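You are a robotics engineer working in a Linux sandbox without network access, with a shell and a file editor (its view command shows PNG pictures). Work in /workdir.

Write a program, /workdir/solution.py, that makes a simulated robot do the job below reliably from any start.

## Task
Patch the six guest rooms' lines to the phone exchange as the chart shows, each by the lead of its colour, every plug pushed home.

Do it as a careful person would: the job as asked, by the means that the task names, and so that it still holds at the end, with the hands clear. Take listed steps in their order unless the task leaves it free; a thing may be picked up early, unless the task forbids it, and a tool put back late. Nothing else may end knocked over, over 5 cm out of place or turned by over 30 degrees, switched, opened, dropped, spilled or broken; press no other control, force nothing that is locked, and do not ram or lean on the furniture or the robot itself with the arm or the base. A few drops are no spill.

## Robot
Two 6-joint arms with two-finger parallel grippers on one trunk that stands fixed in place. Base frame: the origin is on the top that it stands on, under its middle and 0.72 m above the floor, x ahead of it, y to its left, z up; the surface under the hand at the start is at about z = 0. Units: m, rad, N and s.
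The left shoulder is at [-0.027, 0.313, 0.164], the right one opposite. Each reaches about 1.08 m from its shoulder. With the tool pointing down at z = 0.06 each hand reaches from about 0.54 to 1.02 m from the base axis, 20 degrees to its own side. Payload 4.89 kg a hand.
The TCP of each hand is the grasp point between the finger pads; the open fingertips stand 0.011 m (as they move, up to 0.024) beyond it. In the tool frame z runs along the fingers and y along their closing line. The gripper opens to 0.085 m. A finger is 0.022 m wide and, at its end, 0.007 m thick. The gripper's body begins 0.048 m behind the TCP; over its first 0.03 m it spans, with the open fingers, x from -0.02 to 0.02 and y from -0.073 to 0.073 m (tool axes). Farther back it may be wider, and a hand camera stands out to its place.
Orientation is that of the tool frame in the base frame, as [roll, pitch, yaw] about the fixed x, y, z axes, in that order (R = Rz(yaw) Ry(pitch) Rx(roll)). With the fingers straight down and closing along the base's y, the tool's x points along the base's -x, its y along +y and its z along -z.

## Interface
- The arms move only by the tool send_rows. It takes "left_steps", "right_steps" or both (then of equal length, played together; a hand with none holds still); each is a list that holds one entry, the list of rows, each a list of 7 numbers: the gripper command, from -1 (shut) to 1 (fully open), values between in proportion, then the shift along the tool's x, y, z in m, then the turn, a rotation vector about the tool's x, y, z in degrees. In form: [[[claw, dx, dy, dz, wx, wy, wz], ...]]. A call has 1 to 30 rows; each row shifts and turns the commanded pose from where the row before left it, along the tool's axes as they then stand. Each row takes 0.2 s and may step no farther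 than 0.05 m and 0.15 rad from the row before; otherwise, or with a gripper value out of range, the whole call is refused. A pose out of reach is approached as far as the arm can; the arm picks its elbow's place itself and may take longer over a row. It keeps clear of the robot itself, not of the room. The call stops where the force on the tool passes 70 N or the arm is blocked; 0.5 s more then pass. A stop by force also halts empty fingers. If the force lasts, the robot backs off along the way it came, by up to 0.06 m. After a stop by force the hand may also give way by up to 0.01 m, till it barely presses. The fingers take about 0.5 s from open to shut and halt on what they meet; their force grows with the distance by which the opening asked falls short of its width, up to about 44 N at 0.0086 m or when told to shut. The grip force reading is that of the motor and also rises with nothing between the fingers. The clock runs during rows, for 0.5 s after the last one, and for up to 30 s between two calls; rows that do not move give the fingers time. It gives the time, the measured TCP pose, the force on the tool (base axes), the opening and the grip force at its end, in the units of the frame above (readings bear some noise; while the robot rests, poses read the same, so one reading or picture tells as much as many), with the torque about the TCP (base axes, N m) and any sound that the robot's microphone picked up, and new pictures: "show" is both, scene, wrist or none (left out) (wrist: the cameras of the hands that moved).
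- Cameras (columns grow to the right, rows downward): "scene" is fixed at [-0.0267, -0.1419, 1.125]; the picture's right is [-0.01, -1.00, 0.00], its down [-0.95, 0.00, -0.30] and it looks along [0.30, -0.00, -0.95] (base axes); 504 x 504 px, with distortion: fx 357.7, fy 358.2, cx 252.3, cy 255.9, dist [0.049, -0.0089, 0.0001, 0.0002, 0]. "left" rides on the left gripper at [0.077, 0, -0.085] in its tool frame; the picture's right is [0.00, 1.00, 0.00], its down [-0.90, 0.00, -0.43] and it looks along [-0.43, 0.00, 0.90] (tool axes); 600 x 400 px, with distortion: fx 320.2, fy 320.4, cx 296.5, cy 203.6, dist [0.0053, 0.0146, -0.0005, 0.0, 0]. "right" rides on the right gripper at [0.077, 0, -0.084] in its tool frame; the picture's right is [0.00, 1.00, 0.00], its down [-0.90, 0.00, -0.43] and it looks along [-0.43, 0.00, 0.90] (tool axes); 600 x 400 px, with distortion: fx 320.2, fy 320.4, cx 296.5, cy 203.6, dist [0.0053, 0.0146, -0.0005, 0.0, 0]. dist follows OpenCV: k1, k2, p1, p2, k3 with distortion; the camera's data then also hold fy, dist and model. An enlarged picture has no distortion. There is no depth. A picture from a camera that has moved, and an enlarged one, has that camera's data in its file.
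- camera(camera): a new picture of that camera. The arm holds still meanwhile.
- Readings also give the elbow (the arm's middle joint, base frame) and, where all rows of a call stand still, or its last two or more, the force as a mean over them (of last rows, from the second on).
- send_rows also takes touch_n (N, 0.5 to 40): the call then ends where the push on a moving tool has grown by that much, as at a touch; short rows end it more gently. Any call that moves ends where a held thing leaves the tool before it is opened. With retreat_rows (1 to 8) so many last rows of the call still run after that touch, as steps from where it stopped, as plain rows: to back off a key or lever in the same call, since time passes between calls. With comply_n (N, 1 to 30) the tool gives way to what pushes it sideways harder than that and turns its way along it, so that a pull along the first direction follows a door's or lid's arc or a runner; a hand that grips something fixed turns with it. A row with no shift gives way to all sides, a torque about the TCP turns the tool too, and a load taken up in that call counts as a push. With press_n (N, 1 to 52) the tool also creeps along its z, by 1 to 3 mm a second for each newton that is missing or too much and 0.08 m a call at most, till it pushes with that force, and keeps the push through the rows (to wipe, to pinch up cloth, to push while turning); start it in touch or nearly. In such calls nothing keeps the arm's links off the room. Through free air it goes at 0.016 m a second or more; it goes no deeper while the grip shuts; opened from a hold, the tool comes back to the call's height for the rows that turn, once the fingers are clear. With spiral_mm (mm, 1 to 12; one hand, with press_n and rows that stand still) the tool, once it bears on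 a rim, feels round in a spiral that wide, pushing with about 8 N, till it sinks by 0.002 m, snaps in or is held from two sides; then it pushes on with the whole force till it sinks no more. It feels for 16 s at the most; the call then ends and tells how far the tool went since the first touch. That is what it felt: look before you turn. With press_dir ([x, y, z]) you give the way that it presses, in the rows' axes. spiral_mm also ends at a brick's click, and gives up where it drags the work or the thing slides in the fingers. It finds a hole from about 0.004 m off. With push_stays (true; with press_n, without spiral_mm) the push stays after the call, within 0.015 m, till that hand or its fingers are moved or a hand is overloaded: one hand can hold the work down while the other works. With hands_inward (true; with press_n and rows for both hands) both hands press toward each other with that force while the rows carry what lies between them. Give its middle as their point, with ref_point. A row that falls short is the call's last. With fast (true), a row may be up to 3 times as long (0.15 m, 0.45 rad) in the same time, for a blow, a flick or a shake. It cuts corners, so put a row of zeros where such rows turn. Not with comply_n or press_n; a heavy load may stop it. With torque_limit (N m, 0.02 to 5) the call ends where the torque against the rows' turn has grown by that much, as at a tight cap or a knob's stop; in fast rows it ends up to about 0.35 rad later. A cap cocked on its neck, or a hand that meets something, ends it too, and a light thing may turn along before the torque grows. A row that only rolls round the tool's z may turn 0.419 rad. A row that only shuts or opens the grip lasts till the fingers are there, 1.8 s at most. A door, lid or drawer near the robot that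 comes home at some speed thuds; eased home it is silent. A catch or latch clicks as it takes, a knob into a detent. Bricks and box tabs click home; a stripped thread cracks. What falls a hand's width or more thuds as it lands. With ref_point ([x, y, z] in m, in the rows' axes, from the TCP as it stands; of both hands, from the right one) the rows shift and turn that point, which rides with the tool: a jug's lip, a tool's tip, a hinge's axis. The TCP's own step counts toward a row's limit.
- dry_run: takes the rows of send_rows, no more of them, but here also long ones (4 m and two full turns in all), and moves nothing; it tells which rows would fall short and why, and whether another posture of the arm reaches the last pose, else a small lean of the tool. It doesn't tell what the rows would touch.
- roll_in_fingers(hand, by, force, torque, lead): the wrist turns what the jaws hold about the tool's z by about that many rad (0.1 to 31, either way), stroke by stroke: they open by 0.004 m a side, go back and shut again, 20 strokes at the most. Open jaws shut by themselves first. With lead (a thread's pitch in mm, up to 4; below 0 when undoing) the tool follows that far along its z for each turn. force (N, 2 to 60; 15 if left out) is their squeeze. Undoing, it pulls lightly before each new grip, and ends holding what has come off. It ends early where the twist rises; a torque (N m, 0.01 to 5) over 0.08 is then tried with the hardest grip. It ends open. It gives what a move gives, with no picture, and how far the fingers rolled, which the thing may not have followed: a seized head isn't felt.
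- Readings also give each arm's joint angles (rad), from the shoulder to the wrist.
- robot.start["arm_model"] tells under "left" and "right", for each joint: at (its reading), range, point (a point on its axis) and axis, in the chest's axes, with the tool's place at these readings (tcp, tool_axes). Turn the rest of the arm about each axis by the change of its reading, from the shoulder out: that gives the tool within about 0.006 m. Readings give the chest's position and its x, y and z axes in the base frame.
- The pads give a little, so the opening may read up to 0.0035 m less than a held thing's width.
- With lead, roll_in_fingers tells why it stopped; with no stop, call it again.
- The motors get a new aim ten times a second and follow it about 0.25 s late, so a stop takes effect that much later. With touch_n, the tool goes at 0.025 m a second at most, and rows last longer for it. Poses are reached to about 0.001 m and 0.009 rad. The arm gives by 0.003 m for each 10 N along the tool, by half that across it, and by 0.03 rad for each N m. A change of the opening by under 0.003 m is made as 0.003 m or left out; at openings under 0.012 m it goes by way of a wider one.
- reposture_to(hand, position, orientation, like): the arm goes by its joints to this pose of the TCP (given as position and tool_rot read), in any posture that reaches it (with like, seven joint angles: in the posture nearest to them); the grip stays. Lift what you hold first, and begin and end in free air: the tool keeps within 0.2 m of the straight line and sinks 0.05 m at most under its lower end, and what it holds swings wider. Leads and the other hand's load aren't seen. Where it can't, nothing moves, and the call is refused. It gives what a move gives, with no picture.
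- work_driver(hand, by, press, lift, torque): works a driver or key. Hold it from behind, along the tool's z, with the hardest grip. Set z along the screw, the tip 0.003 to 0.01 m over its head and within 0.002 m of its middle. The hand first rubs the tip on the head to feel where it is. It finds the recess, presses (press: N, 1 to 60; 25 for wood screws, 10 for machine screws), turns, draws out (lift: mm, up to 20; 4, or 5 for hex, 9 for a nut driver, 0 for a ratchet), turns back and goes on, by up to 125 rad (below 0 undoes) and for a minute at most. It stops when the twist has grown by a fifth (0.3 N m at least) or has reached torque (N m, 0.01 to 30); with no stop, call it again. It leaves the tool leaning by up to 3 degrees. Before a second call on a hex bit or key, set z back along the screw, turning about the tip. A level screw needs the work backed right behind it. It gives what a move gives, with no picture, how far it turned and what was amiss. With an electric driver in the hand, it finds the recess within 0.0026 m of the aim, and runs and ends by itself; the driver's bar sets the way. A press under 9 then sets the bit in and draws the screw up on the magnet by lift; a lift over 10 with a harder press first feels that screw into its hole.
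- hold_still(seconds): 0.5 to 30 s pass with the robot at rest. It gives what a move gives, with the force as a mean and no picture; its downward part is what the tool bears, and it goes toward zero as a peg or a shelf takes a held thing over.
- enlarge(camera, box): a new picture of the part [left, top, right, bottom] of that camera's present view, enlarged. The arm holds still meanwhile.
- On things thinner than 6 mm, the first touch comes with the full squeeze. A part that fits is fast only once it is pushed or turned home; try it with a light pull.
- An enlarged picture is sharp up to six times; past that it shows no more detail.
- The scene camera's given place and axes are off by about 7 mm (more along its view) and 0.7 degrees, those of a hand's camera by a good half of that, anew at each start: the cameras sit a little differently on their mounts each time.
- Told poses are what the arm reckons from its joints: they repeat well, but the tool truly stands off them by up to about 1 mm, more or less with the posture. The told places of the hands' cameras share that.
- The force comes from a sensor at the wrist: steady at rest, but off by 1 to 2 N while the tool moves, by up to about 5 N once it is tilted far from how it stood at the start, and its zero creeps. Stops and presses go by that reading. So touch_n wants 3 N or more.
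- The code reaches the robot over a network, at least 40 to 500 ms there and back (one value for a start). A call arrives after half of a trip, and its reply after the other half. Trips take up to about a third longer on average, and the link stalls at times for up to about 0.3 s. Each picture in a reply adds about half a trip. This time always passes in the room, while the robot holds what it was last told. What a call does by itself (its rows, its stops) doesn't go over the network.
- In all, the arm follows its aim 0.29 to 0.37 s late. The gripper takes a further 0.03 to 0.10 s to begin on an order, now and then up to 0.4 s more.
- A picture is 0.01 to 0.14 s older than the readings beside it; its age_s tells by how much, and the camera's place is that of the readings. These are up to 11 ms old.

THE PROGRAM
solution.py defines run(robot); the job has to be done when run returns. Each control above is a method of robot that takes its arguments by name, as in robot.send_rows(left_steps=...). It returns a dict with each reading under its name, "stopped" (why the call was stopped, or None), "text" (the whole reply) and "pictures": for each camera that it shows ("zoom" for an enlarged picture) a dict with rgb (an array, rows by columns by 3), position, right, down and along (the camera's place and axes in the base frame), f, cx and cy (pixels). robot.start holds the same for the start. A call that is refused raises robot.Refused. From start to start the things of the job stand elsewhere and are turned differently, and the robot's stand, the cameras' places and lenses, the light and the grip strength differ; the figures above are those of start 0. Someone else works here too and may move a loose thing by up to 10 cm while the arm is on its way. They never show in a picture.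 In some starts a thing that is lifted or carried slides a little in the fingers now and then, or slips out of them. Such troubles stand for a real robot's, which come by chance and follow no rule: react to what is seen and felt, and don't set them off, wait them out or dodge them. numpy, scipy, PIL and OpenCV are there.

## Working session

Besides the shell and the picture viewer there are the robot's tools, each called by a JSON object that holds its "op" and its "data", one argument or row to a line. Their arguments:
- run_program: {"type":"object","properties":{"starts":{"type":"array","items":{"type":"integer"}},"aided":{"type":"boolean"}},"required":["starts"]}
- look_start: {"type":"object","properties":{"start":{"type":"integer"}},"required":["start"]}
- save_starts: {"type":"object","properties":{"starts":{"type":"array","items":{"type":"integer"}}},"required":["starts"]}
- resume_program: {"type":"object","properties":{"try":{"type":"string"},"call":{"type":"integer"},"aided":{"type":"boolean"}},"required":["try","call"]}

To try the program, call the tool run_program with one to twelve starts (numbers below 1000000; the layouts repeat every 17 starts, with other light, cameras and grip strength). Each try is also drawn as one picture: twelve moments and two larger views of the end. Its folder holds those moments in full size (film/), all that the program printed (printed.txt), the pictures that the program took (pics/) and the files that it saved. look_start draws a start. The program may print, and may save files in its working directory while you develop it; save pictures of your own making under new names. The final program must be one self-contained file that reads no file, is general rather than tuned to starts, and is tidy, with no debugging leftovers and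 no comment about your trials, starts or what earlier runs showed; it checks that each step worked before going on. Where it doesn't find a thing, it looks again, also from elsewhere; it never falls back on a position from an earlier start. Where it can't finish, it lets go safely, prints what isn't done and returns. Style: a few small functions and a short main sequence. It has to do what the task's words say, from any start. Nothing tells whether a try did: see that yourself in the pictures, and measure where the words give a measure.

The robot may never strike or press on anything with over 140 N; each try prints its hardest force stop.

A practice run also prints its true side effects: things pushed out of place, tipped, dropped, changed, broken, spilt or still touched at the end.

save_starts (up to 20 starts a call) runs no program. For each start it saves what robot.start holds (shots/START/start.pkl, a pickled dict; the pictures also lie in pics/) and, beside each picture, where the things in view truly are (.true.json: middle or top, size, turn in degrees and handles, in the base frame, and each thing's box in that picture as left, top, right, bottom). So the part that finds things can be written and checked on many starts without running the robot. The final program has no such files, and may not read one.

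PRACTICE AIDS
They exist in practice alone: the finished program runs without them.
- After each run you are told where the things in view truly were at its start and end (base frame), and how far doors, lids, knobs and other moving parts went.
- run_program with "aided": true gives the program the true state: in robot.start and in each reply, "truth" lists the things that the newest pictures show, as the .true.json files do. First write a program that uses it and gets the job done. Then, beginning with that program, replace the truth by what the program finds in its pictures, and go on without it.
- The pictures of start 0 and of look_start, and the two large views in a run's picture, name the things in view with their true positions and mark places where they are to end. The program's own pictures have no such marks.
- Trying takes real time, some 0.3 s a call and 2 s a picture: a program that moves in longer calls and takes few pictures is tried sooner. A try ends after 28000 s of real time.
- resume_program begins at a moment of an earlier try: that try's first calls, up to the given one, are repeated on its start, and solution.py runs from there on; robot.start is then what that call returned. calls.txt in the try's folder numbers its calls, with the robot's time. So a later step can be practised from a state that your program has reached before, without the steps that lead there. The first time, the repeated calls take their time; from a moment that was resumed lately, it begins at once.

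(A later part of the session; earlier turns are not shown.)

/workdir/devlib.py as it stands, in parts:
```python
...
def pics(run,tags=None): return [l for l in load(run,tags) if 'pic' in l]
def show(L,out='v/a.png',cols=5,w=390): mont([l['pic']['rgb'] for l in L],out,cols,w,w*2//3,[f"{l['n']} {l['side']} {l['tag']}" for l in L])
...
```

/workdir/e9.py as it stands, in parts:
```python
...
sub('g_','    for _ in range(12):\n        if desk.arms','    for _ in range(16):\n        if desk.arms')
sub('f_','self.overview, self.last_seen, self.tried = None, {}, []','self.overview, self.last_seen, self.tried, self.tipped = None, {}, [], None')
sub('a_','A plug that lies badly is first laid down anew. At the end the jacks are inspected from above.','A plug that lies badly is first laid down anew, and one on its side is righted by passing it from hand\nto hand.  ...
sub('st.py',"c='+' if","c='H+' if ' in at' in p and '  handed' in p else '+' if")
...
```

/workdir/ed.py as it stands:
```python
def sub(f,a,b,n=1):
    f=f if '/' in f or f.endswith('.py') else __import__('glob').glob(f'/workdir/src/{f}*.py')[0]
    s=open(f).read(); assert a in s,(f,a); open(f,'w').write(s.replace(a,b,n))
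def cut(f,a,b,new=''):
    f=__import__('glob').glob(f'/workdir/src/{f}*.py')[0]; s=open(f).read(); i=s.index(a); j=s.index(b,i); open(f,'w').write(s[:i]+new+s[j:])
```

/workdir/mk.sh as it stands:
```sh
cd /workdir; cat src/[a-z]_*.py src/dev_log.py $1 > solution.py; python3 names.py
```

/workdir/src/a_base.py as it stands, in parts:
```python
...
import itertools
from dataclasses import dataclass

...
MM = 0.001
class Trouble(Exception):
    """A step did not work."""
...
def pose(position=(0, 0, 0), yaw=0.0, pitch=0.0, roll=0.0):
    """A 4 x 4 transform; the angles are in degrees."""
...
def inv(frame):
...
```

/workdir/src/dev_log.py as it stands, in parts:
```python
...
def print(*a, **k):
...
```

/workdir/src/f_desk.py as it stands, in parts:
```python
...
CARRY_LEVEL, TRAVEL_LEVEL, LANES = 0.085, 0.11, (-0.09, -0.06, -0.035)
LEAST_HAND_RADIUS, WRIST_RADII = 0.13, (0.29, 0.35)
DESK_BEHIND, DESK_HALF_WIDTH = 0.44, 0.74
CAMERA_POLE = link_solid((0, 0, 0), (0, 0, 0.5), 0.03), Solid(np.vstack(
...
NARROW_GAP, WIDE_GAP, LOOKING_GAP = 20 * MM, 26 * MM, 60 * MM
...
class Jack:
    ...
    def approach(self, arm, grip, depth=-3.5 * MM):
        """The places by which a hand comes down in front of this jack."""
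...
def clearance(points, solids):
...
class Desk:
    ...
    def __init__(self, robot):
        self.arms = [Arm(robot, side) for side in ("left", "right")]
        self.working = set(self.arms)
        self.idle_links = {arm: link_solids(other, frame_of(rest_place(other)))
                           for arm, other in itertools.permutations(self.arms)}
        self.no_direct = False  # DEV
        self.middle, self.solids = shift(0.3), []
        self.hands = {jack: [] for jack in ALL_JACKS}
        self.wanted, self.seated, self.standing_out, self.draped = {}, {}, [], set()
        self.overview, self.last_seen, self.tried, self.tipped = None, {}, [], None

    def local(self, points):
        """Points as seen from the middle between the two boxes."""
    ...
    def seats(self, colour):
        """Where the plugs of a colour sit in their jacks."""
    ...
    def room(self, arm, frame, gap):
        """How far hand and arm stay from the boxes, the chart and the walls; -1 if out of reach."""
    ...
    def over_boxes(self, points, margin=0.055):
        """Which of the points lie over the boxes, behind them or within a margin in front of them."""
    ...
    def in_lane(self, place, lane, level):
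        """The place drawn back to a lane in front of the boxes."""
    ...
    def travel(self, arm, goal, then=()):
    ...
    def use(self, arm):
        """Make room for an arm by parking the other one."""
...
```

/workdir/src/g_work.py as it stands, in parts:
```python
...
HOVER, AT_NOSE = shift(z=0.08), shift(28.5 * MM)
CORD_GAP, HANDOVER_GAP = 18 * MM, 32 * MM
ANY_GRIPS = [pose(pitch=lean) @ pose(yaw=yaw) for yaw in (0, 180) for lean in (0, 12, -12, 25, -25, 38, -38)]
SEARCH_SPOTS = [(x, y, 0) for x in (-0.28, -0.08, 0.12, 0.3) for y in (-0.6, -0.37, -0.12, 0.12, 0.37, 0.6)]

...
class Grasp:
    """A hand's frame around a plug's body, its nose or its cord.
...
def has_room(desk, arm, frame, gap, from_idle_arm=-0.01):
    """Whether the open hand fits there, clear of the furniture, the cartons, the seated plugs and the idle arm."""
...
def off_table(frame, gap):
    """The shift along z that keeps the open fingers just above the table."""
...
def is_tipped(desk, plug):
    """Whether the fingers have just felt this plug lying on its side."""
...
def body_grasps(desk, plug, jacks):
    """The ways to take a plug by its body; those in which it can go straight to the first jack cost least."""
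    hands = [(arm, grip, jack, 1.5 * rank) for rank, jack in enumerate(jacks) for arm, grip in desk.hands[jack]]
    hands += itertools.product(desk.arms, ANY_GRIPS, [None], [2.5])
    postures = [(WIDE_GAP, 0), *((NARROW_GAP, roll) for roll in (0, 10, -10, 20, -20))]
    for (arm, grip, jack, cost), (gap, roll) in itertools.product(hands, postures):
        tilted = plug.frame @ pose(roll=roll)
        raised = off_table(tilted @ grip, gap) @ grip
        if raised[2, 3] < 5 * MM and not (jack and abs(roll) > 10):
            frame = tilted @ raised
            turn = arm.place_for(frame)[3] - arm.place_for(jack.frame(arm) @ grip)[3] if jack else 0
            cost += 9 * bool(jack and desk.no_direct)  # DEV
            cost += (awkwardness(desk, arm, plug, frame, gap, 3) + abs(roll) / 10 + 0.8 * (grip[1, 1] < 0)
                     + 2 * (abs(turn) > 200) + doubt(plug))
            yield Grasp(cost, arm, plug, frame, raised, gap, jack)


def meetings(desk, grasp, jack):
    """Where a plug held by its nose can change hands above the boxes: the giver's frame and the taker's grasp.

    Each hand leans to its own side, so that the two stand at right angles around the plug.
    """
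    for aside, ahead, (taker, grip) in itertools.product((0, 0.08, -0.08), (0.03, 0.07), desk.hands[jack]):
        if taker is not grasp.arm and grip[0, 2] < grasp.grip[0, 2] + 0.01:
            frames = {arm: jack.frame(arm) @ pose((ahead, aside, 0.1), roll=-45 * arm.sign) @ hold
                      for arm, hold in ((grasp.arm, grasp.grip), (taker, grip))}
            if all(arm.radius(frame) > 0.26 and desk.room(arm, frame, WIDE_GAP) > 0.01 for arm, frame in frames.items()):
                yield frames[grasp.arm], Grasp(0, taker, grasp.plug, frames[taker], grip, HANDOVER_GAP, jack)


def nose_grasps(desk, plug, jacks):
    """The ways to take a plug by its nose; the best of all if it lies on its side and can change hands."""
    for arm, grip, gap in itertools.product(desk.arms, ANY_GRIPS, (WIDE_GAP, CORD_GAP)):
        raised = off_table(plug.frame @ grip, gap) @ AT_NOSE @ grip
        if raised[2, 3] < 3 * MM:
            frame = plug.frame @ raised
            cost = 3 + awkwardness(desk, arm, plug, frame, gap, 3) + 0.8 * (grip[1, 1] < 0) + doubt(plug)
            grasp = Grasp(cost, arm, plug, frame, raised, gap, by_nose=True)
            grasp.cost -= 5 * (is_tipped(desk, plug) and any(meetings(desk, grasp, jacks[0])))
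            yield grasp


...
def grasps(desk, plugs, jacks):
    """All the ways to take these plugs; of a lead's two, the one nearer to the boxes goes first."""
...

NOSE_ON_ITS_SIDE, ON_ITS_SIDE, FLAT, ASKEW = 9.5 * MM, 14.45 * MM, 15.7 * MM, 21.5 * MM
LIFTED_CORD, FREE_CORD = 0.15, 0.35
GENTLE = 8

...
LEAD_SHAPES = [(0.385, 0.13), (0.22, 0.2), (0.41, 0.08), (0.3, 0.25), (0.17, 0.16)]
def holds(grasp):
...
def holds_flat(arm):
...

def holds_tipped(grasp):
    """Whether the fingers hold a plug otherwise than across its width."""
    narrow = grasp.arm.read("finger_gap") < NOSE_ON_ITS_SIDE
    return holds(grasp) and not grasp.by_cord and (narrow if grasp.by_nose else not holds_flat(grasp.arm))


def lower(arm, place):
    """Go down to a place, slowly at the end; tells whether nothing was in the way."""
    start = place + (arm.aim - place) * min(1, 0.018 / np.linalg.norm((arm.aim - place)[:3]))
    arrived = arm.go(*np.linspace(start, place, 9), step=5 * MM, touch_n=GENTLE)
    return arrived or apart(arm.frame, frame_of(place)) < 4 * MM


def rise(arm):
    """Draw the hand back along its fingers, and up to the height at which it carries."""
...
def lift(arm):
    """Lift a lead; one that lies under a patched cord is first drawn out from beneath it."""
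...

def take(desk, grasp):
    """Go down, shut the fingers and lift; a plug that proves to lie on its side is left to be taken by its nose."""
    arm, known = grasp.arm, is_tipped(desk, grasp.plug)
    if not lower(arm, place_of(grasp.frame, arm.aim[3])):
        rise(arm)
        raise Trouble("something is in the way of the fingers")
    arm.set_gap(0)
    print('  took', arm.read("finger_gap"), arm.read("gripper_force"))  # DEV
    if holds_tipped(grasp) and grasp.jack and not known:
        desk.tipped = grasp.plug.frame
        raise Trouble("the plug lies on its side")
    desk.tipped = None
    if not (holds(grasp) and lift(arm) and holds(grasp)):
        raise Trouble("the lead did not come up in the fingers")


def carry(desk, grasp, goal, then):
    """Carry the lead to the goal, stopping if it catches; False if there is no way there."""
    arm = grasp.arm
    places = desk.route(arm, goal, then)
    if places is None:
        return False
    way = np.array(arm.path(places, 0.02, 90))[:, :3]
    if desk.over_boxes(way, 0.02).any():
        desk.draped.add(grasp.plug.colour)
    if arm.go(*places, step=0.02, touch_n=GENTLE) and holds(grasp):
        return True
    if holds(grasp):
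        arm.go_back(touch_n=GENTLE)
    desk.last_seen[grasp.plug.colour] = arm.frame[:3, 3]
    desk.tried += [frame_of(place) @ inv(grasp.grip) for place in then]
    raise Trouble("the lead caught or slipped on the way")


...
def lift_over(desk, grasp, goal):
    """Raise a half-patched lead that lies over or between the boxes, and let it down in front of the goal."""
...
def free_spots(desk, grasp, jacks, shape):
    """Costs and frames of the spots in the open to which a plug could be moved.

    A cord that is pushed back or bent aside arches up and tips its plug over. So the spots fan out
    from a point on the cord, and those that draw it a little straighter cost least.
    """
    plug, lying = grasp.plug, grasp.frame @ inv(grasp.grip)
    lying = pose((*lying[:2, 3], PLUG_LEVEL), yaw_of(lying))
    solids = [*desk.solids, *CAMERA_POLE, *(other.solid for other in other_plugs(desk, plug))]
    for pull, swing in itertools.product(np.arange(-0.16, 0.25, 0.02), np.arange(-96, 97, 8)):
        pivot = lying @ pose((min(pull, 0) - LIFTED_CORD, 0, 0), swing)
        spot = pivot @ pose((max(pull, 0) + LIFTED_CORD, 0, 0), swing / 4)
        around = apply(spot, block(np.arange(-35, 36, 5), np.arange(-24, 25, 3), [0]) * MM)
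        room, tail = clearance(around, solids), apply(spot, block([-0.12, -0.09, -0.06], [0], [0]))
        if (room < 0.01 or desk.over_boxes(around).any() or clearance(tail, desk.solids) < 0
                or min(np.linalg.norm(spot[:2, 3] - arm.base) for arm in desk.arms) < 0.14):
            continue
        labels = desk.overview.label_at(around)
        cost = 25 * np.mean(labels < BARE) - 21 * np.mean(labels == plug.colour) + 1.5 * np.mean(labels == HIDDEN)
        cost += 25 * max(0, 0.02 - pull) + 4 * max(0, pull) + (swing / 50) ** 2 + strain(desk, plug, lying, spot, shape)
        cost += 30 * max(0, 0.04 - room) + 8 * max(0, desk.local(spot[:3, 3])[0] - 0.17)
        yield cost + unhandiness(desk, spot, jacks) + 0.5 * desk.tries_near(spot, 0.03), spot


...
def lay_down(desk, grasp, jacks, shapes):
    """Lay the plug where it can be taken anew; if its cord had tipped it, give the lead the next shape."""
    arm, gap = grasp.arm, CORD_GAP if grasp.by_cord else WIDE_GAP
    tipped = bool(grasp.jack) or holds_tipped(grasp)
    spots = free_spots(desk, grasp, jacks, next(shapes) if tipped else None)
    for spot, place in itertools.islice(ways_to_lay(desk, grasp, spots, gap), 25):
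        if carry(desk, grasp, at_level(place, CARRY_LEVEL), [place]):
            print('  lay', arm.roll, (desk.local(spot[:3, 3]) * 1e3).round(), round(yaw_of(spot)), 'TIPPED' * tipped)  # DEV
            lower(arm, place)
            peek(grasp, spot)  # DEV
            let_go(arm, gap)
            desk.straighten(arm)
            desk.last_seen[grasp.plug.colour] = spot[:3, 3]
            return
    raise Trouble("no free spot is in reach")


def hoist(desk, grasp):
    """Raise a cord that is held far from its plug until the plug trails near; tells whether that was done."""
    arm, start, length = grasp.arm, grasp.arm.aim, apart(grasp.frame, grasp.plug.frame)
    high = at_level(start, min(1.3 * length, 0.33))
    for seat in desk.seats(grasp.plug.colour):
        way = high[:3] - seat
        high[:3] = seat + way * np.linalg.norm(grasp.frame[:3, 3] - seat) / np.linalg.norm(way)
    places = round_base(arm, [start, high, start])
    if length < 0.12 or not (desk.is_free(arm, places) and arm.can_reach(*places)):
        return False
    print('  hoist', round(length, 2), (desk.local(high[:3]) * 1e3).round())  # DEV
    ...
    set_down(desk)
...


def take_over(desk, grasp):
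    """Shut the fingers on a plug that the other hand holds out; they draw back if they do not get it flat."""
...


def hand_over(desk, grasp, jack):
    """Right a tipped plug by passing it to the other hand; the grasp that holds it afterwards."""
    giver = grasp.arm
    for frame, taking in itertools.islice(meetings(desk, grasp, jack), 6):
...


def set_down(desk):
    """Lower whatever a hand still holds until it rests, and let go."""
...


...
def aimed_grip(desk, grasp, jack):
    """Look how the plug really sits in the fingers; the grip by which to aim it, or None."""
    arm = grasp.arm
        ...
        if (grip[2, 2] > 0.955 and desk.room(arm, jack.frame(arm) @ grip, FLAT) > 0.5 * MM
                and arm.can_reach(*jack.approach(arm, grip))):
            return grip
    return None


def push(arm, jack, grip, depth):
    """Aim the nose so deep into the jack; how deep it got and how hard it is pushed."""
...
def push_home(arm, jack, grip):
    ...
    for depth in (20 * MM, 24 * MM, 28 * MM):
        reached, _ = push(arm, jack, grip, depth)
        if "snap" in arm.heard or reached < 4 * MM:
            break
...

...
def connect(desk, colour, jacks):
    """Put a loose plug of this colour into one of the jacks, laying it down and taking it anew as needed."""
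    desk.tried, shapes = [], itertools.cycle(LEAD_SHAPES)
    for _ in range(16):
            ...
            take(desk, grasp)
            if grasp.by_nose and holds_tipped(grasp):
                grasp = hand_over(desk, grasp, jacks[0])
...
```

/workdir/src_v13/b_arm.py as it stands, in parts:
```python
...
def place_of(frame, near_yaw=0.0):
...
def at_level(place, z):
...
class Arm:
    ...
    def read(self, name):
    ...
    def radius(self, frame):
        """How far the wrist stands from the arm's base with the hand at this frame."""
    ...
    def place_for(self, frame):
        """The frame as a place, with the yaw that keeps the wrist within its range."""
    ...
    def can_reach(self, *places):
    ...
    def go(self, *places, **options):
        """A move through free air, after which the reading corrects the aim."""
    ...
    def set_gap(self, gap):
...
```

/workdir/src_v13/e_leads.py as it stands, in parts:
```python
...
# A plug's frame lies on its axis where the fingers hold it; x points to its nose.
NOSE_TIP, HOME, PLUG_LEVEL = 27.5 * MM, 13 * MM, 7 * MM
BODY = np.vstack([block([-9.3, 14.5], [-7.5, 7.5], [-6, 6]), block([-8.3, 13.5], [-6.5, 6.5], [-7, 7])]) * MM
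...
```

```bash
cd /workdir && python3 lg.py 40 -a > v/all.txt; grep -c " pin " v/all.txt; grep " pin " v/all.txt | grep -v "over 0.01[345]" | cut -c1-260; echo; grep " pin " v/all.txt | grep "over 0.01[345]" | grep '!!.*over\|over.*!!.*handed' | cut -c1-260
```

```text
108
white>F@626 | FORCED | right pin 0.82 [54 -475 7] [-30 0 0] 0.018 | took 0.0117 43.7 | NOT HANDED | lay 0.2 0 [65 -427 7] -10
yellow>112@563 | right pin 0.79 [-194 212 7] [-4 0 0] 0.026 | took 0.008 36.4 | !! 585 touch | NOT HANDED | Not done: no plug is home in 111 | Not done: no plug is home in 112 | Not done: no plug is home in 113 | Not done: no plug is home in 115 | Not done: no
blue>C@565 | right pin 0.84 [-46 209 7] [62 -12 0] 0.026 | took 0.0115 25.7 | lay 2.1 0 [-127 146 7] 82
green>113@797 | right pin 0.64 [-147 -28 7] [-24 0 0] 0.026 | took 0.0079 40.5 | !! 817 the held thing left the tool; the commanded pose is now the measured one'] | !! 818 the held thing left the tool; the commanded pose is now the measured one'] | over 0.0 [-
white>F@1024 | FORCED | right pin 0.80 [245 -288 7] [26 0 0] 0.018 | took 0.0116 40.5 | NOT HANDED | lay 2.1 0 [142 -292 7] 46
blue>114@720 | FORCED | left pin 0.84 [252 318 7] [0 12 0] 0.018 | took 0.0116 31.5 | lay 2.1 0 [262 291 7] -10
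yellow>112@843 | FORCED | left pin 0.87 [225 388 7] [6 0 0] 0.018 | took 0.0116 31.9 | lay 0.6 0 [215 340 7] -14
green>113@949 | FORCED | left pin 0.89 [3 -301 7] [-17 0 0] 0.026 | took 0.0119 31.9 | lay 0.3 0 [33 -311 7] -17
red>111@1035 | FORCED | left pin 0.78 [-17 -365 8] [-54 25 0] 0.026 | took 0.0116 31.1 | lay 0.2 0 [12 -325 7] -34
purple>116@369 | left pin 0.90 [81 293 7] [-24 0 0] 0.018 | took 0.0116 23.4 | lay 3.0 0 [8 302 7] -34
white>F@645 | FORCED | right pin 0.71 [94 -420 10] [13 38 -0] 0.018 | took 0.0116 23.1 | !! 658 the held thing left the tool; the commanded pose is now the measured one'] | !! 658 heard: thud | T: the lead caught or slipped on the way.
red>111@611 | right pin 0.73 [-45 20 8] [71 -25 0] 0.018 | took 0.0128 38.5 | lay 0.7 0 [-126 120 7] 101
yellow>A@493 | left pin 0.70 [-91 261 7] [75 0 0] 0.026 | took 0.014 30.1 | lay 0.3 0 [-112 297 7] 85
green>113@1011 | right pin 0.59 [110 -333 7] [-77 0 0] 0.026 | took 0.014 30.2 | lay 0.7 0 [53 -469 7] -97
green>113@1042 | right pin 0.61 [26 -467 7] [-128 0 0] 0.026 | took 0.014 29.6 | lay 1.5 0 [72 -484 7] -108
red>B@1143 | right pin 0.81 [201 -347 7] [-15 0 0] 0.018 | took 0.0115 30.2 | lay 0.2 0 [174 -388 7] -35
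green>113@1798 | left pin 0.60 [-42 136 7] [167 0 0] 0.018 | took 0.014 30.1 | lay 1.6 0 [-131 157 7] 167
yellow>A@533 | left pin 0.82 [57 447 7] [30 0 0] 0.026 | took 0.012 43.2 | lay 0.2 0 [67 399 7] 10
yellow>A@561 | left pin 0.78 [94 406 7] [11 0 0] 0.026 | took 0.0139 42.5 | lay 0.2 0 [88 357 7] -9
yellow>A@589 | left pin 0.73 [115 358 7] [-4 0 0] 0.026 | took 0.0139 42.7 | lay 0.2 0 [97 312 7] -24
yellow>A@617 | left pin 0.73 [123 302 7] [-22 0 0] 0.026 | took 0.0139 43.1 | lay 0.2 0 [152 290 7] -22
yellow>A@645 | left pin 0.76 [179 285 7] [-15 0 0] 0.026 | took 0.0139 42.5 | lay 0.2 0 [176 334 7] 5
yellow>A@673 | left pin 0.75 [202 337 7] [0 0 0] 0.026 | took 0.012 43.1 | lay 0.5 0 [187 383 7] 20
red>111@1095 | left pin 0.69 [-74 -148 7] [11 0 0] 0.026 | took 0.0139 42.8 | lay 0.6 0 [-100 -195 7] -9
red>111@1129 | left pin 0.73 [-72 -199 7] [-8 0 0] 0.026 | took 0.0139 42.8 | lay 0.3 0 [-104 -265 7] -38
```

```bash
cd /workdir && grep -A32 "white -> room 115  call 1098" runs/040_start331/out.txt | cut -c1-120 | grep -v "push -3" | tail -12; awk '$1>1030 && $1<1052' runs/040_start331/dry.txt | cut -c1-200 | sed 's/row [0-9, ]* (/(/' | head -4;  awk '$1>630 && $1<660' runs/040_start323/dry.txt | cut -c1-200 | sed 's/row [0-9, ]* (/(/' | head -4; cat runs/0[234]*/out.txt | grep -o "^  took 0.01[345][0-9]*" | sort | uniq -c | awk '{printf "%s:%s ",$3,$1}'; echo; cat runs/0[234]*/out.txt | grep "^  held" | grep -o "gap 0.01[345][0-9]*" | sort | uniq -c | awk '{printf "%s:%s ",$3,$1}'; python3 -c "
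from devlib import *
L=[l for l in pics('040_start331') if 1100<l['n']<1290 and l['tag'] in('held','survey')]+[l for l in pics('040_start325') if 425<l['n']<570 and l['tag'] in('held','survey')]
show(L[:20],cols=5,w=390)"
```

```text
    push 6.0 -> -0.9 [-20.3   5.   -0.5] heard: snap
    push 6.0 -> 3.2 [-9.2 -3.8  2.4] heard: snap
    push 20.0 -> 4.3 [-52.5  -1.8  11.3] 
    push 24.0 -> 4.3 [-64.3  -1.9  13.9] 
   !! 1130 ['stopped in row 2 (right hand): the force on the tool passed its limit at 77 N (the readings are from after 
    push 28.0 -> 4.0 [-3.7  0.9  0.8] 
    push 4.0 -> 3.4 [-1.8 -5.1 -0.6] 
    push 6.0 -> 3.5 [-9.2  5.6  0.6] 
    push 20.0 -> 3.9 [-52.5   5.5   9.5] 
    push 3.9 -> 3.8 [-4.8  3.7 -0.7] 
    push 6.0 -> 1.3 [-19.3   0.5   8. ] 
    push 6.0 -> -0.3 [-19.6   0.8   4.6] 
1042 left hand would fall short: (row 28: the arm would meet the other arm; short by 0.013 m and 0.0 rad; no clear posture reaches the last pose from here; it does with the tool turned by [-0.2
1043 left hand would fall short: (row 29: the arm would meet the other arm; short by 0.014 m and 0.0 rad; no clear posture reaches the last pose from here; it does with the tool turned by [-0.2
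642 left hand would fall short: (row 28: the arm would meet the other arm; short by 0.014 m and 0.0 rad; no clear posture reaches the last pose from here; it does with the tool turned by [-0.26
643 left hand would fall short: (row 29: the arm would meet the other arm; short by 0.015 m and 0.0 rad; no clear posture reaches the last pose from here; it does with the tool turned by [-0.26
0.0139:41 0.014:47 0.0141:38 0.0143:1 0.0144:3 0.0145:3 0.0147:196 0.0148:347 0.0149:149 0.015:36 0.0151:237 0.0152:283 0.0153:55 0.0154:10 0.0155:4 0.0156:3 0.0157:4 
0.0139:1 0.0147:259 0.0148:476 0.0149:211 0.015:24 0.0151:87 0.0152:114 0.0153:21 0.0154:3 0.0155:1 
```

View /workdir/v/a.png

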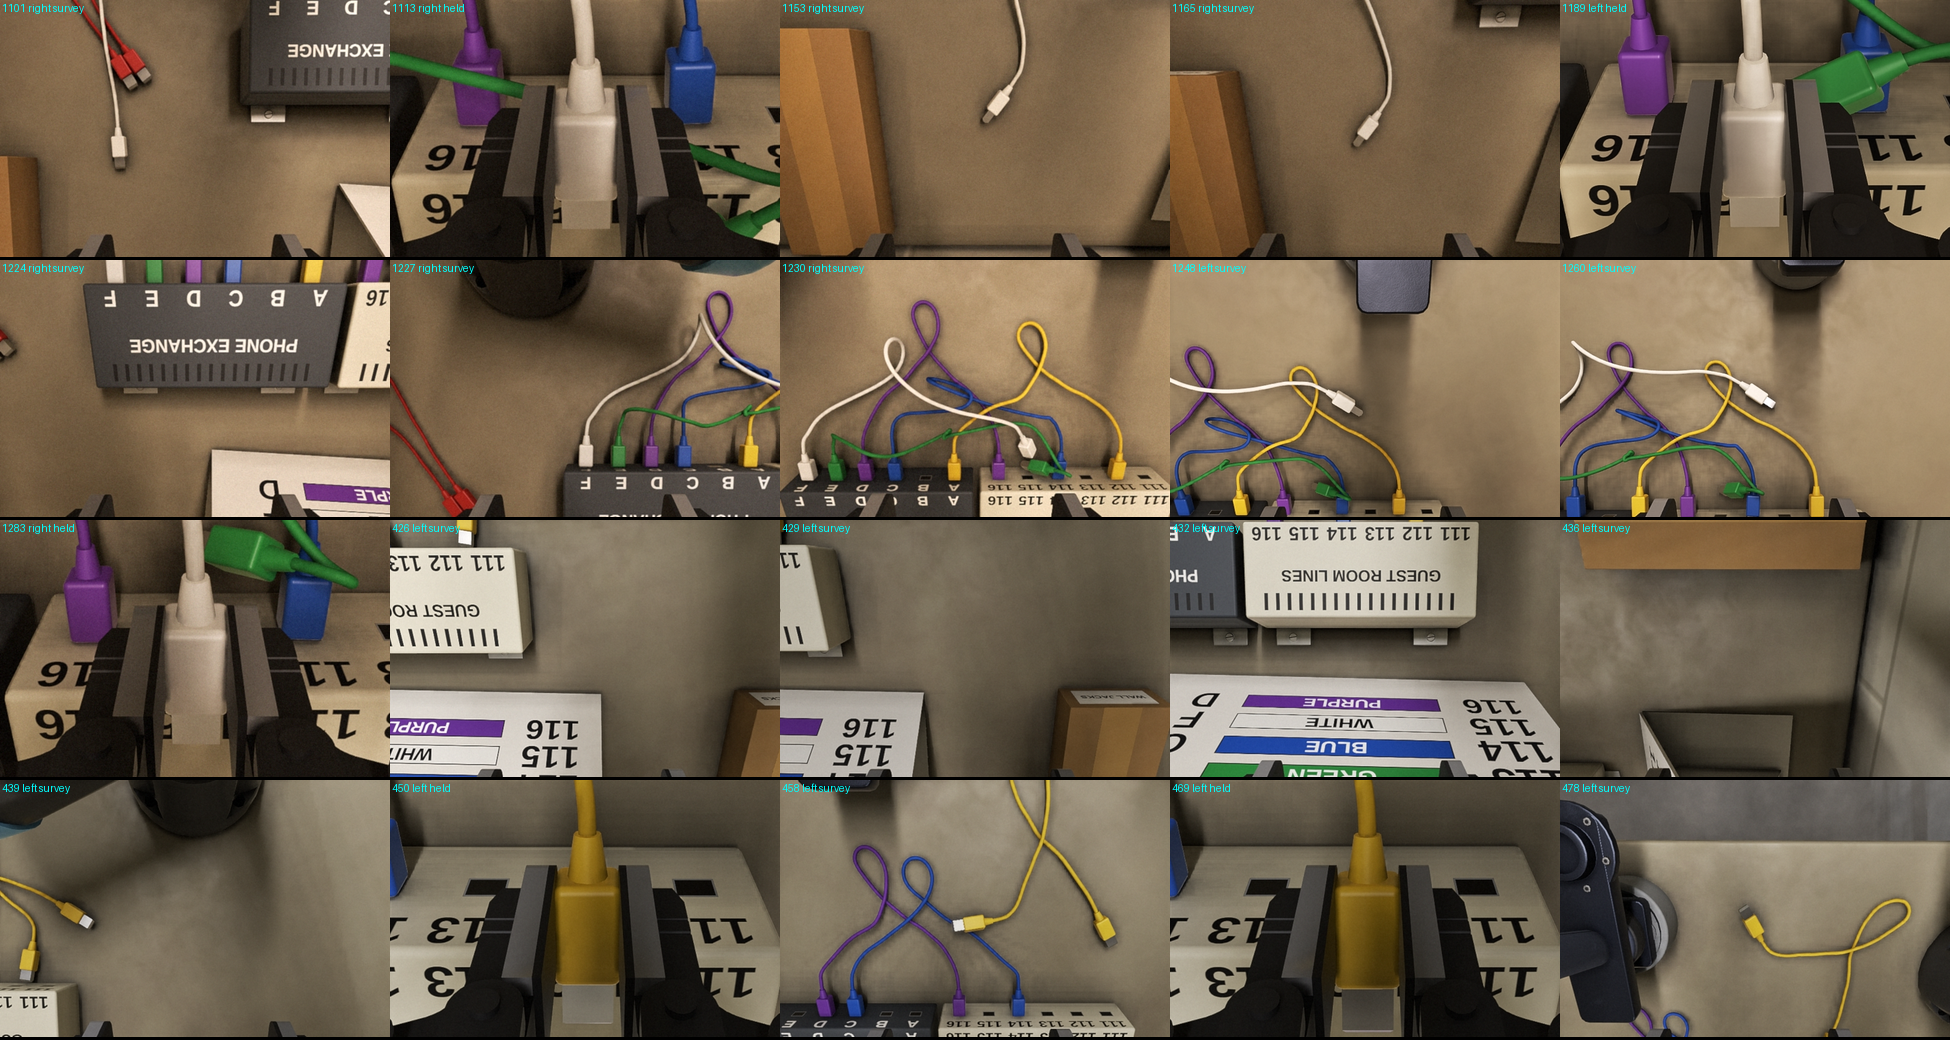

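```bash
cd /workdir && cat > e10.py <<'EOF'
from ed import *
cut('g_','def meetings(','def nose_grasps(','''def meetings(desk, grasp, jack):
    """Where a plug held by its nose can change hands above the boxes: the giver's frame and the taker's grasps.

    Each hand leans to its own side, so that the two stand at right angles around the plug.
    """
    y = jack.frame(grasp.arm)[1, 3]
    takers = [(arm, grip) for arm, grip in desk.hands[jack]
              if arm is not grasp.arm and grip[0, 2] < grasp.grip[0, 2] + 0.01]
    for ahead, off_centre in ((0.03, 0.12), (0.07, 0.06), (0.04, 0)):
        spot, ways = (ahead, np.clip(y, -off_centre, off_centre) - y, 0.1), []
        for arm, grip in [(grasp.arm, grasp.grip), *takers]:
            frame = jack.frame(arm) @ pose(spot, roll=-45 * arm.sign) @ grip
            if (arm.radius(frame) > 0.26 and desk.room(arm, frame, HANDOVER_GAP) > 0.01
                    and all(np.linalg.norm(frame[:3, 3] - seat) < FREE_CORD for seat in desk.seats(grasp.plug.colour))):
                ways.append(Grasp(0, arm, grasp.plug, frame, grip, HANDOVER_GAP, jack))
        if len(ways) > 1 and ways[0].arm is grasp.arm:
            yield ways[0].frame, ways[1:]


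''')
sub('g_','LIFTED_CORD, FREE_CORD = 0.15, 0.35\n','')
sub('g_','CORD_GAP, HANDOVER_GAP = 18 * MM, 32 * MM\n','CORD_GAP, HANDOVER_GAP = 18 * MM, 32 * MM\nLIFTED_CORD, FREE_CORD = 0.15, 0.35\n')
sub('g_','tilted = plug.frame @ pose(roll=roll)','tilted = plug.frame @ pose(pitch=desk.pitch, roll=roll)')
sub('g_','9.5 * MM, 14.45 * MM','9.5 * MM, 14.6 * MM')
cut('g_','def holds_tipped(','def lower(','''def holds_on_side(grasp):
    most = NOSE_ON_ITS_SIDE if grasp.by_nose else ON_ITS_SIDE
    return holds(grasp) and not grasp.by_cord and grasp.arm.read("finger_gap") < most


''')
cut('g_','def take(desk, grasp)','def carry(','''def square_up(desk, grasp, most):
    """While the fingers stand wider than `most` on a plug's edges, lean them to either side to get its faces."""
    arm = grasp.arm
    for roll in (22, -22):
        frame = grasp.frame @ inv(grasp.grip) @ pose(roll=roll) @ grasp.grip
        frame = off_table(frame, WIDE_GAP) @ frame
        place = place_of(frame, arm.aim[3])
        if arm.read("finger_gap") > most and has_room(desk, arm, frame, WIDE_GAP) and arm.can_reach(place):
            arm.set_gap(WIDE_GAP)
            arm.go(at_level(arm.aim, place[2]), place, touch_n=GENTLE)
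            arm.set_gap(0)
            print('  rock', roll, arm.read("finger_gap"))  # DEV


def take(desk, grasp):
    """Go down, shut the fingers and lift; a plug that proves to lie on its side is left to be taken by its nose."""
    arm, known = grasp.arm, is_tipped(desk, grasp.plug)
    if not lower(arm, place_of(grasp.frame, arm.aim[3])):
        rise(arm)
        raise Trouble("something is in the way of the fingers")
    arm.set_gap(0)
    print('  took', arm.read("finger_gap"), arm.read("gripper_force"))  # DEV
    if grasp.jack or grasp.by_nose and known:
        square_up(desk, grasp, FLAT if grasp.jack else NOSE_ON_ITS_SIDE)
    if holds_on_side(grasp) and not (known or grasp.by_nose):
        desk.tipped = grasp.plug.frame
        raise Trouble("the plug lies on its side")
    desk.tipped = None
    if not (holds(grasp) and lift(arm) and holds(grasp)):
        raise Trouble("the lead did not come up in the fingers")


''')
sub('g_','tipped = bool(grasp.jack) or holds_tipped(grasp)','''flat = abs(arm.read("finger_gap") - NOSE_WIDTH) < 0.7 * MM if grasp.by_nose else holds_flat(arm)
    tipped = bool(grasp.jack) or not (grasp.by_cord or flat)''')
sub('e_leads','NOSE_TIP, HOME, PLUG_LEVEL = 27.5 * MM, 13 * MM, 7 * MM','NOSE_TIP, NOSE_WIDTH, HOME, PLUG_LEVEL = 27.5 * MM, 11.8 * MM, 13 * MM, 7 * MM')
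sub('g_','if length < 0.12 or not (desk.is_free','if length < 0.12 or not (grasp.by_cord and desk.is_free')
cut('g_','def take_over(','def set_down(','''def take_over(desk, options):
    """Shut the fingers on a plug that the other hand holds out; the grasp that got it flat, or None."""
    for grasp in options:
        arm, place = grasp.arm, grasp.arm.place_for(grasp.frame)
        hover = place_of(grasp.frame @ HOVER, place[3])
        desk.working.add(arm)
        arm.gap = grasp.gap
        if desk.travel(arm, hover, [place]):
            if lower(arm, place):
                arm.set_gap(0)
                print('  over', arm.read("finger_gap"), arm.read("ft_force"))  # DEV
                if holds_flat(arm):
                    return replace(grasp, frame=grasp.plug.frame @ grasp.grip)
                arm.set_gap(grasp.gap)
            arm.go(hover, step=5 * MM, touch_n=GENTLE)
            break
    return None


def hand_over(desk, grasp, jack):
    """Right a tipped plug by passing it to the other hand; the grasp that holds it afterwards."""
    giver, taken = grasp.arm, None
    for frame, options in meetings(desk, grasp, jack):
        giving = giver.place_for(frame)
        drawn_back = place_of(frame @ HOVER, giving[3])
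        upright = desk.in_lane(giving * [1, 1, 1, 1, 1, 0], LANES[-1], CARRY_LEVEL)
        lift_over(desk, grasp, upright)
        if not carry(desk, grasp, upright, [giving, drawn_back]):
            continue
        if giver.go(giving, step=0.01, touch_n=GENTLE) and holds(grasp) and (taken := take_over(desk, options)):
            giver.set_gap(CORD_GAP)
            giver.go(drawn_back, step=5 * MM, touch_n=GENTLE)
            desk.use(taken.arm)
            above, _ = jack.approach(taken.arm, taken.grip)
            taken.arm.go(at_level(above, TRAVEL_LEVEL), step=0.01, touch_n=GENTLE)
            print('  handed')  # DEV
            return taken
        desk.use(giver)
        giver.go(upright, step=0.01, touch_n=GENTLE)
        print('  NOT HANDED')  # DEV
    return grasp


''')
sub('g_','giver, taken = grasp.arm, None','giver = grasp.arm')
sub('a_','from dataclasses import dataclass','from dataclasses import dataclass, replace')
sub('g_','''                and arm.can_reach(*jack.approach(arm, grip))):
            return grip
''','''                and arm.can_reach(*jack.approach(arm, grip))):
            return grip
    desk.pitch = np.clip((desk.pitch + pitch) / 2, -7, 7)
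''')
sub('g_','''    """Look how the plug really sits in the fingers; the grip by which to aim it, or None."""''','''    """Look how the plug really sits in the fingers; the grip by which to aim it.

    None if it is pitched too far for that; the next grasp then meets its pitch halfway.
    """''')
sub('g_','desk.tried, shapes = [], itertools.cycle(LEAD_SHAPES)','desk.tried, desk.pitch, shapes = [], 0, itertools.cycle(LEAD_SHAPES)')
sub('f_','self.overview, self.last_seen, self.tried, self.tipped = None, {}, [], None','self.overview, self.last_seen, self.tried = None, {}, []\n        self.tipped, self.pitch = None, 0')
sub('g_','''        reached, _ = push(arm, jack, grip, depth)
        if "snap" in arm.heard or reached < 4 * MM:''','''        reached, force = push(arm, jack, grip, depth)
        if "snap" in arm.heard or reached < 4 * MM or force > 52:''')
sub('g_','''        if (room < 0.01 or desk.over_boxes(around).any() or clearance(tail, desk.solids) < 0
                or min(np.linalg.norm(spot[:2, 3] - arm.base) for arm in desk.arms) < 0.14):''','''        x, y, _ = desk.local(spot[:3, 3])
        if (room < 0.01 or desk.over_boxes(around).any() or clearance(tail, desk.solids) < 0
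                or spot[0, 3] < DESK_FRONT + 0.1 or abs(y) > DESK_HALF_WIDTH - 0.12
                or min(np.linalg.norm(spot[:2, 3] - arm.base) for arm in desk.arms) < 0.14):''')
sub('g_','cost += 30 * max(0, 0.04 - room) + 8 * max(0, desk.local(spot[:3, 3])[0] - 0.17)','cost += 30 * max(0, 0.04 - room) + 8 * max(0, x - 0.17, -0.22 - x, abs(y) - 0.48)')
sub('f_','DESK_BEHIND, DESK_HALF_WIDTH = 0.44, 0.74','DESK_FRONT, DESK_BEHIND, DESK_HALF_WIDTH = -0.08, 0.44, 0.74')
EOF
PYTHONPATH=. python3 e10.py; cat runs/0[234]*/out.txt | grep "push 2[048].0" | awk '{k=$2" "($0 ~ /snap/); n[k]++} END{for(k in n) print k,n[k]}'; cat runs/0[234]*/out.txt | grep -B1 "push 2[48].0" | cut -c1-70 | head -30
python3 rs.py 040_start339 549 '
print(connect(desk, YELLOW, [Jack(1, 0)]))
'
```

```text
24.0 0 57
24.0 1 9
28.0 0 56
28.0 1 1
20.0 0 67
20.0 1 1070
    push 20.0 -> 10.5 [-24.9  -2.6   8.1] 
    push 24.0 -> 12.2 [-31.7  -1.9   7.9] heard: snap
--
    push 20.0 -> 8.6 [-36.   -1.9   4.8] 
    push 24.0 -> 9.4 [-42.9  -2.4   6. ] 
    push 28.0 -> 15.5 [-35.2  -1.3   0.9] 
--
    push 20.0 -> 15.5 [-13.6   0.5   0.8] 
    push 24.0 -> 15.6 [-25.8  -1.2   4.4] 
    push 28.0 -> 15.6 [-37.3  -0.7   6. ] 
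--
    push 20.0 -> 14.6 [-13.2  -1.1  -4.8] 
    push 24.0 -> 15.7 [-24.4   0.3  -2.6] 
    push 28.0 -> 15.8 [-36.1   0.6  -1.4] 
--
    push 20.0 -> 9.5 [-31.2  -3.4   5.4] 
    push 24.0 -> 9.5 [-42.9  -2.4   6.9] 
    push 28.0 -> 11.7 [-44.9  -1.    4.4] 
--
    push 20.0 -> 16.9 [-9.   4.2 -4.9] 
    push 24.0 -> 18.0 [-17.3   3.3  -4.5] 
    push 28.0 -> 18.1 [-30.5   2.4  -0.9] 
--
    push 20.0 -> 18.0 [-8.5 -1.7  1.8] 
    push 24.0 -> 18.0 [-20.4  -3.3   6.2] 
    push 28.0 -> 18.9 [-29.2  -0.1   6.4] 
--
    push 20.0 -> 11.8 [-25.7  -1.7   4. ] 
    push 24.0 -> 11.7 [-37.3  -0.7   6.1] 
    push 28.0 -> 12.9 [-43.7   0.8   3.5] 
UNDEFINED connect holds_tipped
unused meddle
[False, True, False, True, False, True, False, False, True, True, False, False]
```

{"op": "resume_program", "data": {
  "try": "040_start339",
  "call": 577
}}

```text
start 339: the program ran to its end; ended at 1115 s after 35 calls; force stops 0; side effects: none; picture: runs/041_start339/film.png
truly, at the start (base frame, m): red patch lead middle [0.3, -0.237, 0.003]; red phone plug middle [0.421, -0.205, 0.007], turned -83.0 degrees; red phone plug middle [0.425, -0.239, 0.007], turned -83.0 degrees; yellow patch lead middle [0.168, 0.59, 0.003]; yellow phone plug middle [0.29, 0.622, 0.007], turned -83.0 degrees; yellow phone plug middle [0.294, 0.588, 0.007], turned -83.0 degrees; green patch lead middle [0.292, -0.127, 0.003]; green phone plug middle [0.417, -0.109, 0.007], turned -89.0 degrees; green phone plug middle [0.417, -0.143, 0.007], turned -89.0 degrees; blue patch lead middle [0.276, 0.491, 0.003]; blue phone plug middle [0.396, 0.528, 0.007], turned -81.0 degrees; blue phone plug middle [0.402, 0.494, 0.007], turned -81.0 degrees; white patch lead middle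 [0.215, -0.313, 0.003]; white phone plug middle [0.341, -0.313, 0.007], turned -97.0 degrees; white phone plug middle [0.337, -0.346, 0.007], turned -97.0 degrees; purple patch lead middle [0.428, 0.242, 0.029]
truly, at the end (base frame, m): red patch lead middle [0.3, -0.237, 0.003]; red phone plug middle [0.421, -0.205, 0.007], turned -83.0 degrees; red phone plug middle [0.425, -0.239, 0.007], turned -83.0 degrees; yellow patch lead middle [0.19, 0.222, 0.02]; yellow phone plug middle [0.294, 0.123, 0.03], turned -90.0 degrees; green patch lead middle [0.292, -0.127, 0.003]; green phone plug middle [0.417, -0.109, 0.007], turned -89.0 degrees; green phone plug middle [0.417, -0.143, 0.007], turned -89.0 degrees; blue patch lead middle [0.224, 0.135, 0.03]; blue phone plug middle [0.294, 0.051, 0.03], turned -90.0 degrees; blue phone plug middle [0.295, 0.249, 0.03], turned -90.0 degrees; white patch lead middle [0.215, -0.313, 0.003]; white phone plug middle [0.341, -0.313, 0.007], turned -97.0 degrees; white phone plug middle [0.337, -0.346, 0.007], turned -97.0 degrees; purple patch lead middle [0.201, 0.115, 0.017]; purple phone plug middle [0.294, 0.015, 0.03], turned -90.0 degrees
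```

```bash
cd /workdir && sed -i 's/if grasp.by_nose and holds_tipped(grasp):/if grasp.by_nose and holds_on_side(grasp):/' src/g_work.py && cat runs/041_start339/out.txt; python3 rs.py 040_start325 455 '
print(connect(desk, YELLOW, [Jack(0, 1)]))
print(connect(desk, YELLOW, [Jack(1, 0)]))
'
```

```text
yellow -> exchange A  call 552 t 1043.8
  grasp left direct score 0.75 [ 85. 358.   7.] [-7.  0.  0.] 0.026000000000000002 
  took 0.0199 42.8
  rock 22 0.0199
  rock -22 0.0151

  held 0.79 x -2.2 z 0.5 pitch 12.7 gap 0.0149 
    push -3.0 -> -3.2 [-0.5  0.9  1.8] 
    push 6.0 -> 4.5 [-5.1  0.6 -0.1] 
    push 20.0 -> 13.2 [-22.5   1.1   3. ] heard: snap
    push 13.2 -> 13.3 [-0.4 -0.1 -2.5] heard: snap
  in at 0.0 0.0

True
unused meddle
[False, False, False, True, False, True, False, False, True, True, False, False]
```

{"op": "resume_program", "data": {
  "try": "040_start325",
  "call": 455
}}

```text
start 325: the program ran to its end; ended at 955 s after 77 calls; force stops 0; side effects: none; picture: runs/042_start325/film.png
truly, at the start (base frame, m): red patch lead middle [0.343, -0.238, 0.003]; red phone plug middle [0.463, -0.274, 0.007], turned -115.0 degrees; red phone plug middle [0.449, -0.305, 0.007], turned -115.0 degrees; yellow patch lead middle [0.399, 0.466, 0.003]; yellow phone plug middle [0.517, 0.489, 0.007], turned -75.0 degrees; yellow phone plug middle [0.526, 0.456, 0.007], turned -75.0 degrees; green patch lead middle [0.363, -0.203, 0.005]; green phone plug middle [0.474, -0.161, 0.007], turned -124.0 degrees; green phone plug middle [0.455, -0.189, 0.007], turned -124.0 degrees; blue patch lead middle [0.33, 0.385, 0.003]; blue phone plug middle [0.438, 0.434, 0.007], turned -57.0 degrees; blue phone plug middle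 [0.456, 0.405, 0.007], turned -57.0 degrees; white patch lead middle [0.235, -0.326, 0.003]; white phone plug middle [0.357, -0.359, 0.007], turned -113.0 degrees; white phone plug middle [0.344, -0.39, 0.007], turned -113.0 degrees; purple patch lead middle [0.258, 0.333, 0.003]
truly, at the end (base frame, m): red patch lead middle [0.343, -0.238, 0.003]; yellow patch lead middle [0.216, 0.103, 0.024]; yellow phone plug middle [0.294, 0.023, 0.03], turned 90.0 degrees; yellow phone plug middle [0.294, 0.221, 0.03], turned 91.0 degrees; green patch lead middle [0.363, -0.203, 0.005]; green phone plug middle [0.474, -0.161, 0.007], turned -124.0 degrees; green phone plug middle [0.455, -0.189, 0.007], turned -124.0 degrees; blue patch lead middle [0.2, 0.042, 0.018]; blue phone plug middle [0.294, -0.049, 0.03], turned -90.0 degrees; blue phone plug middle [0.294, 0.148, 0.03], turned -88.0 degrees; white patch lead middle [0.235, -0.326, 0.003]; purple patch lead middle [0.193, -0.006, 0.014]; purple phone plug middle [0.294, -0.085, 0.03], turned -90.0 degrees; purple phone plug middle [0.294, 0.077, 0.03], turned -89.0 degrees; patch chart middle [0.55, 0.145, 0.133], turned -91.0 degrees
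```

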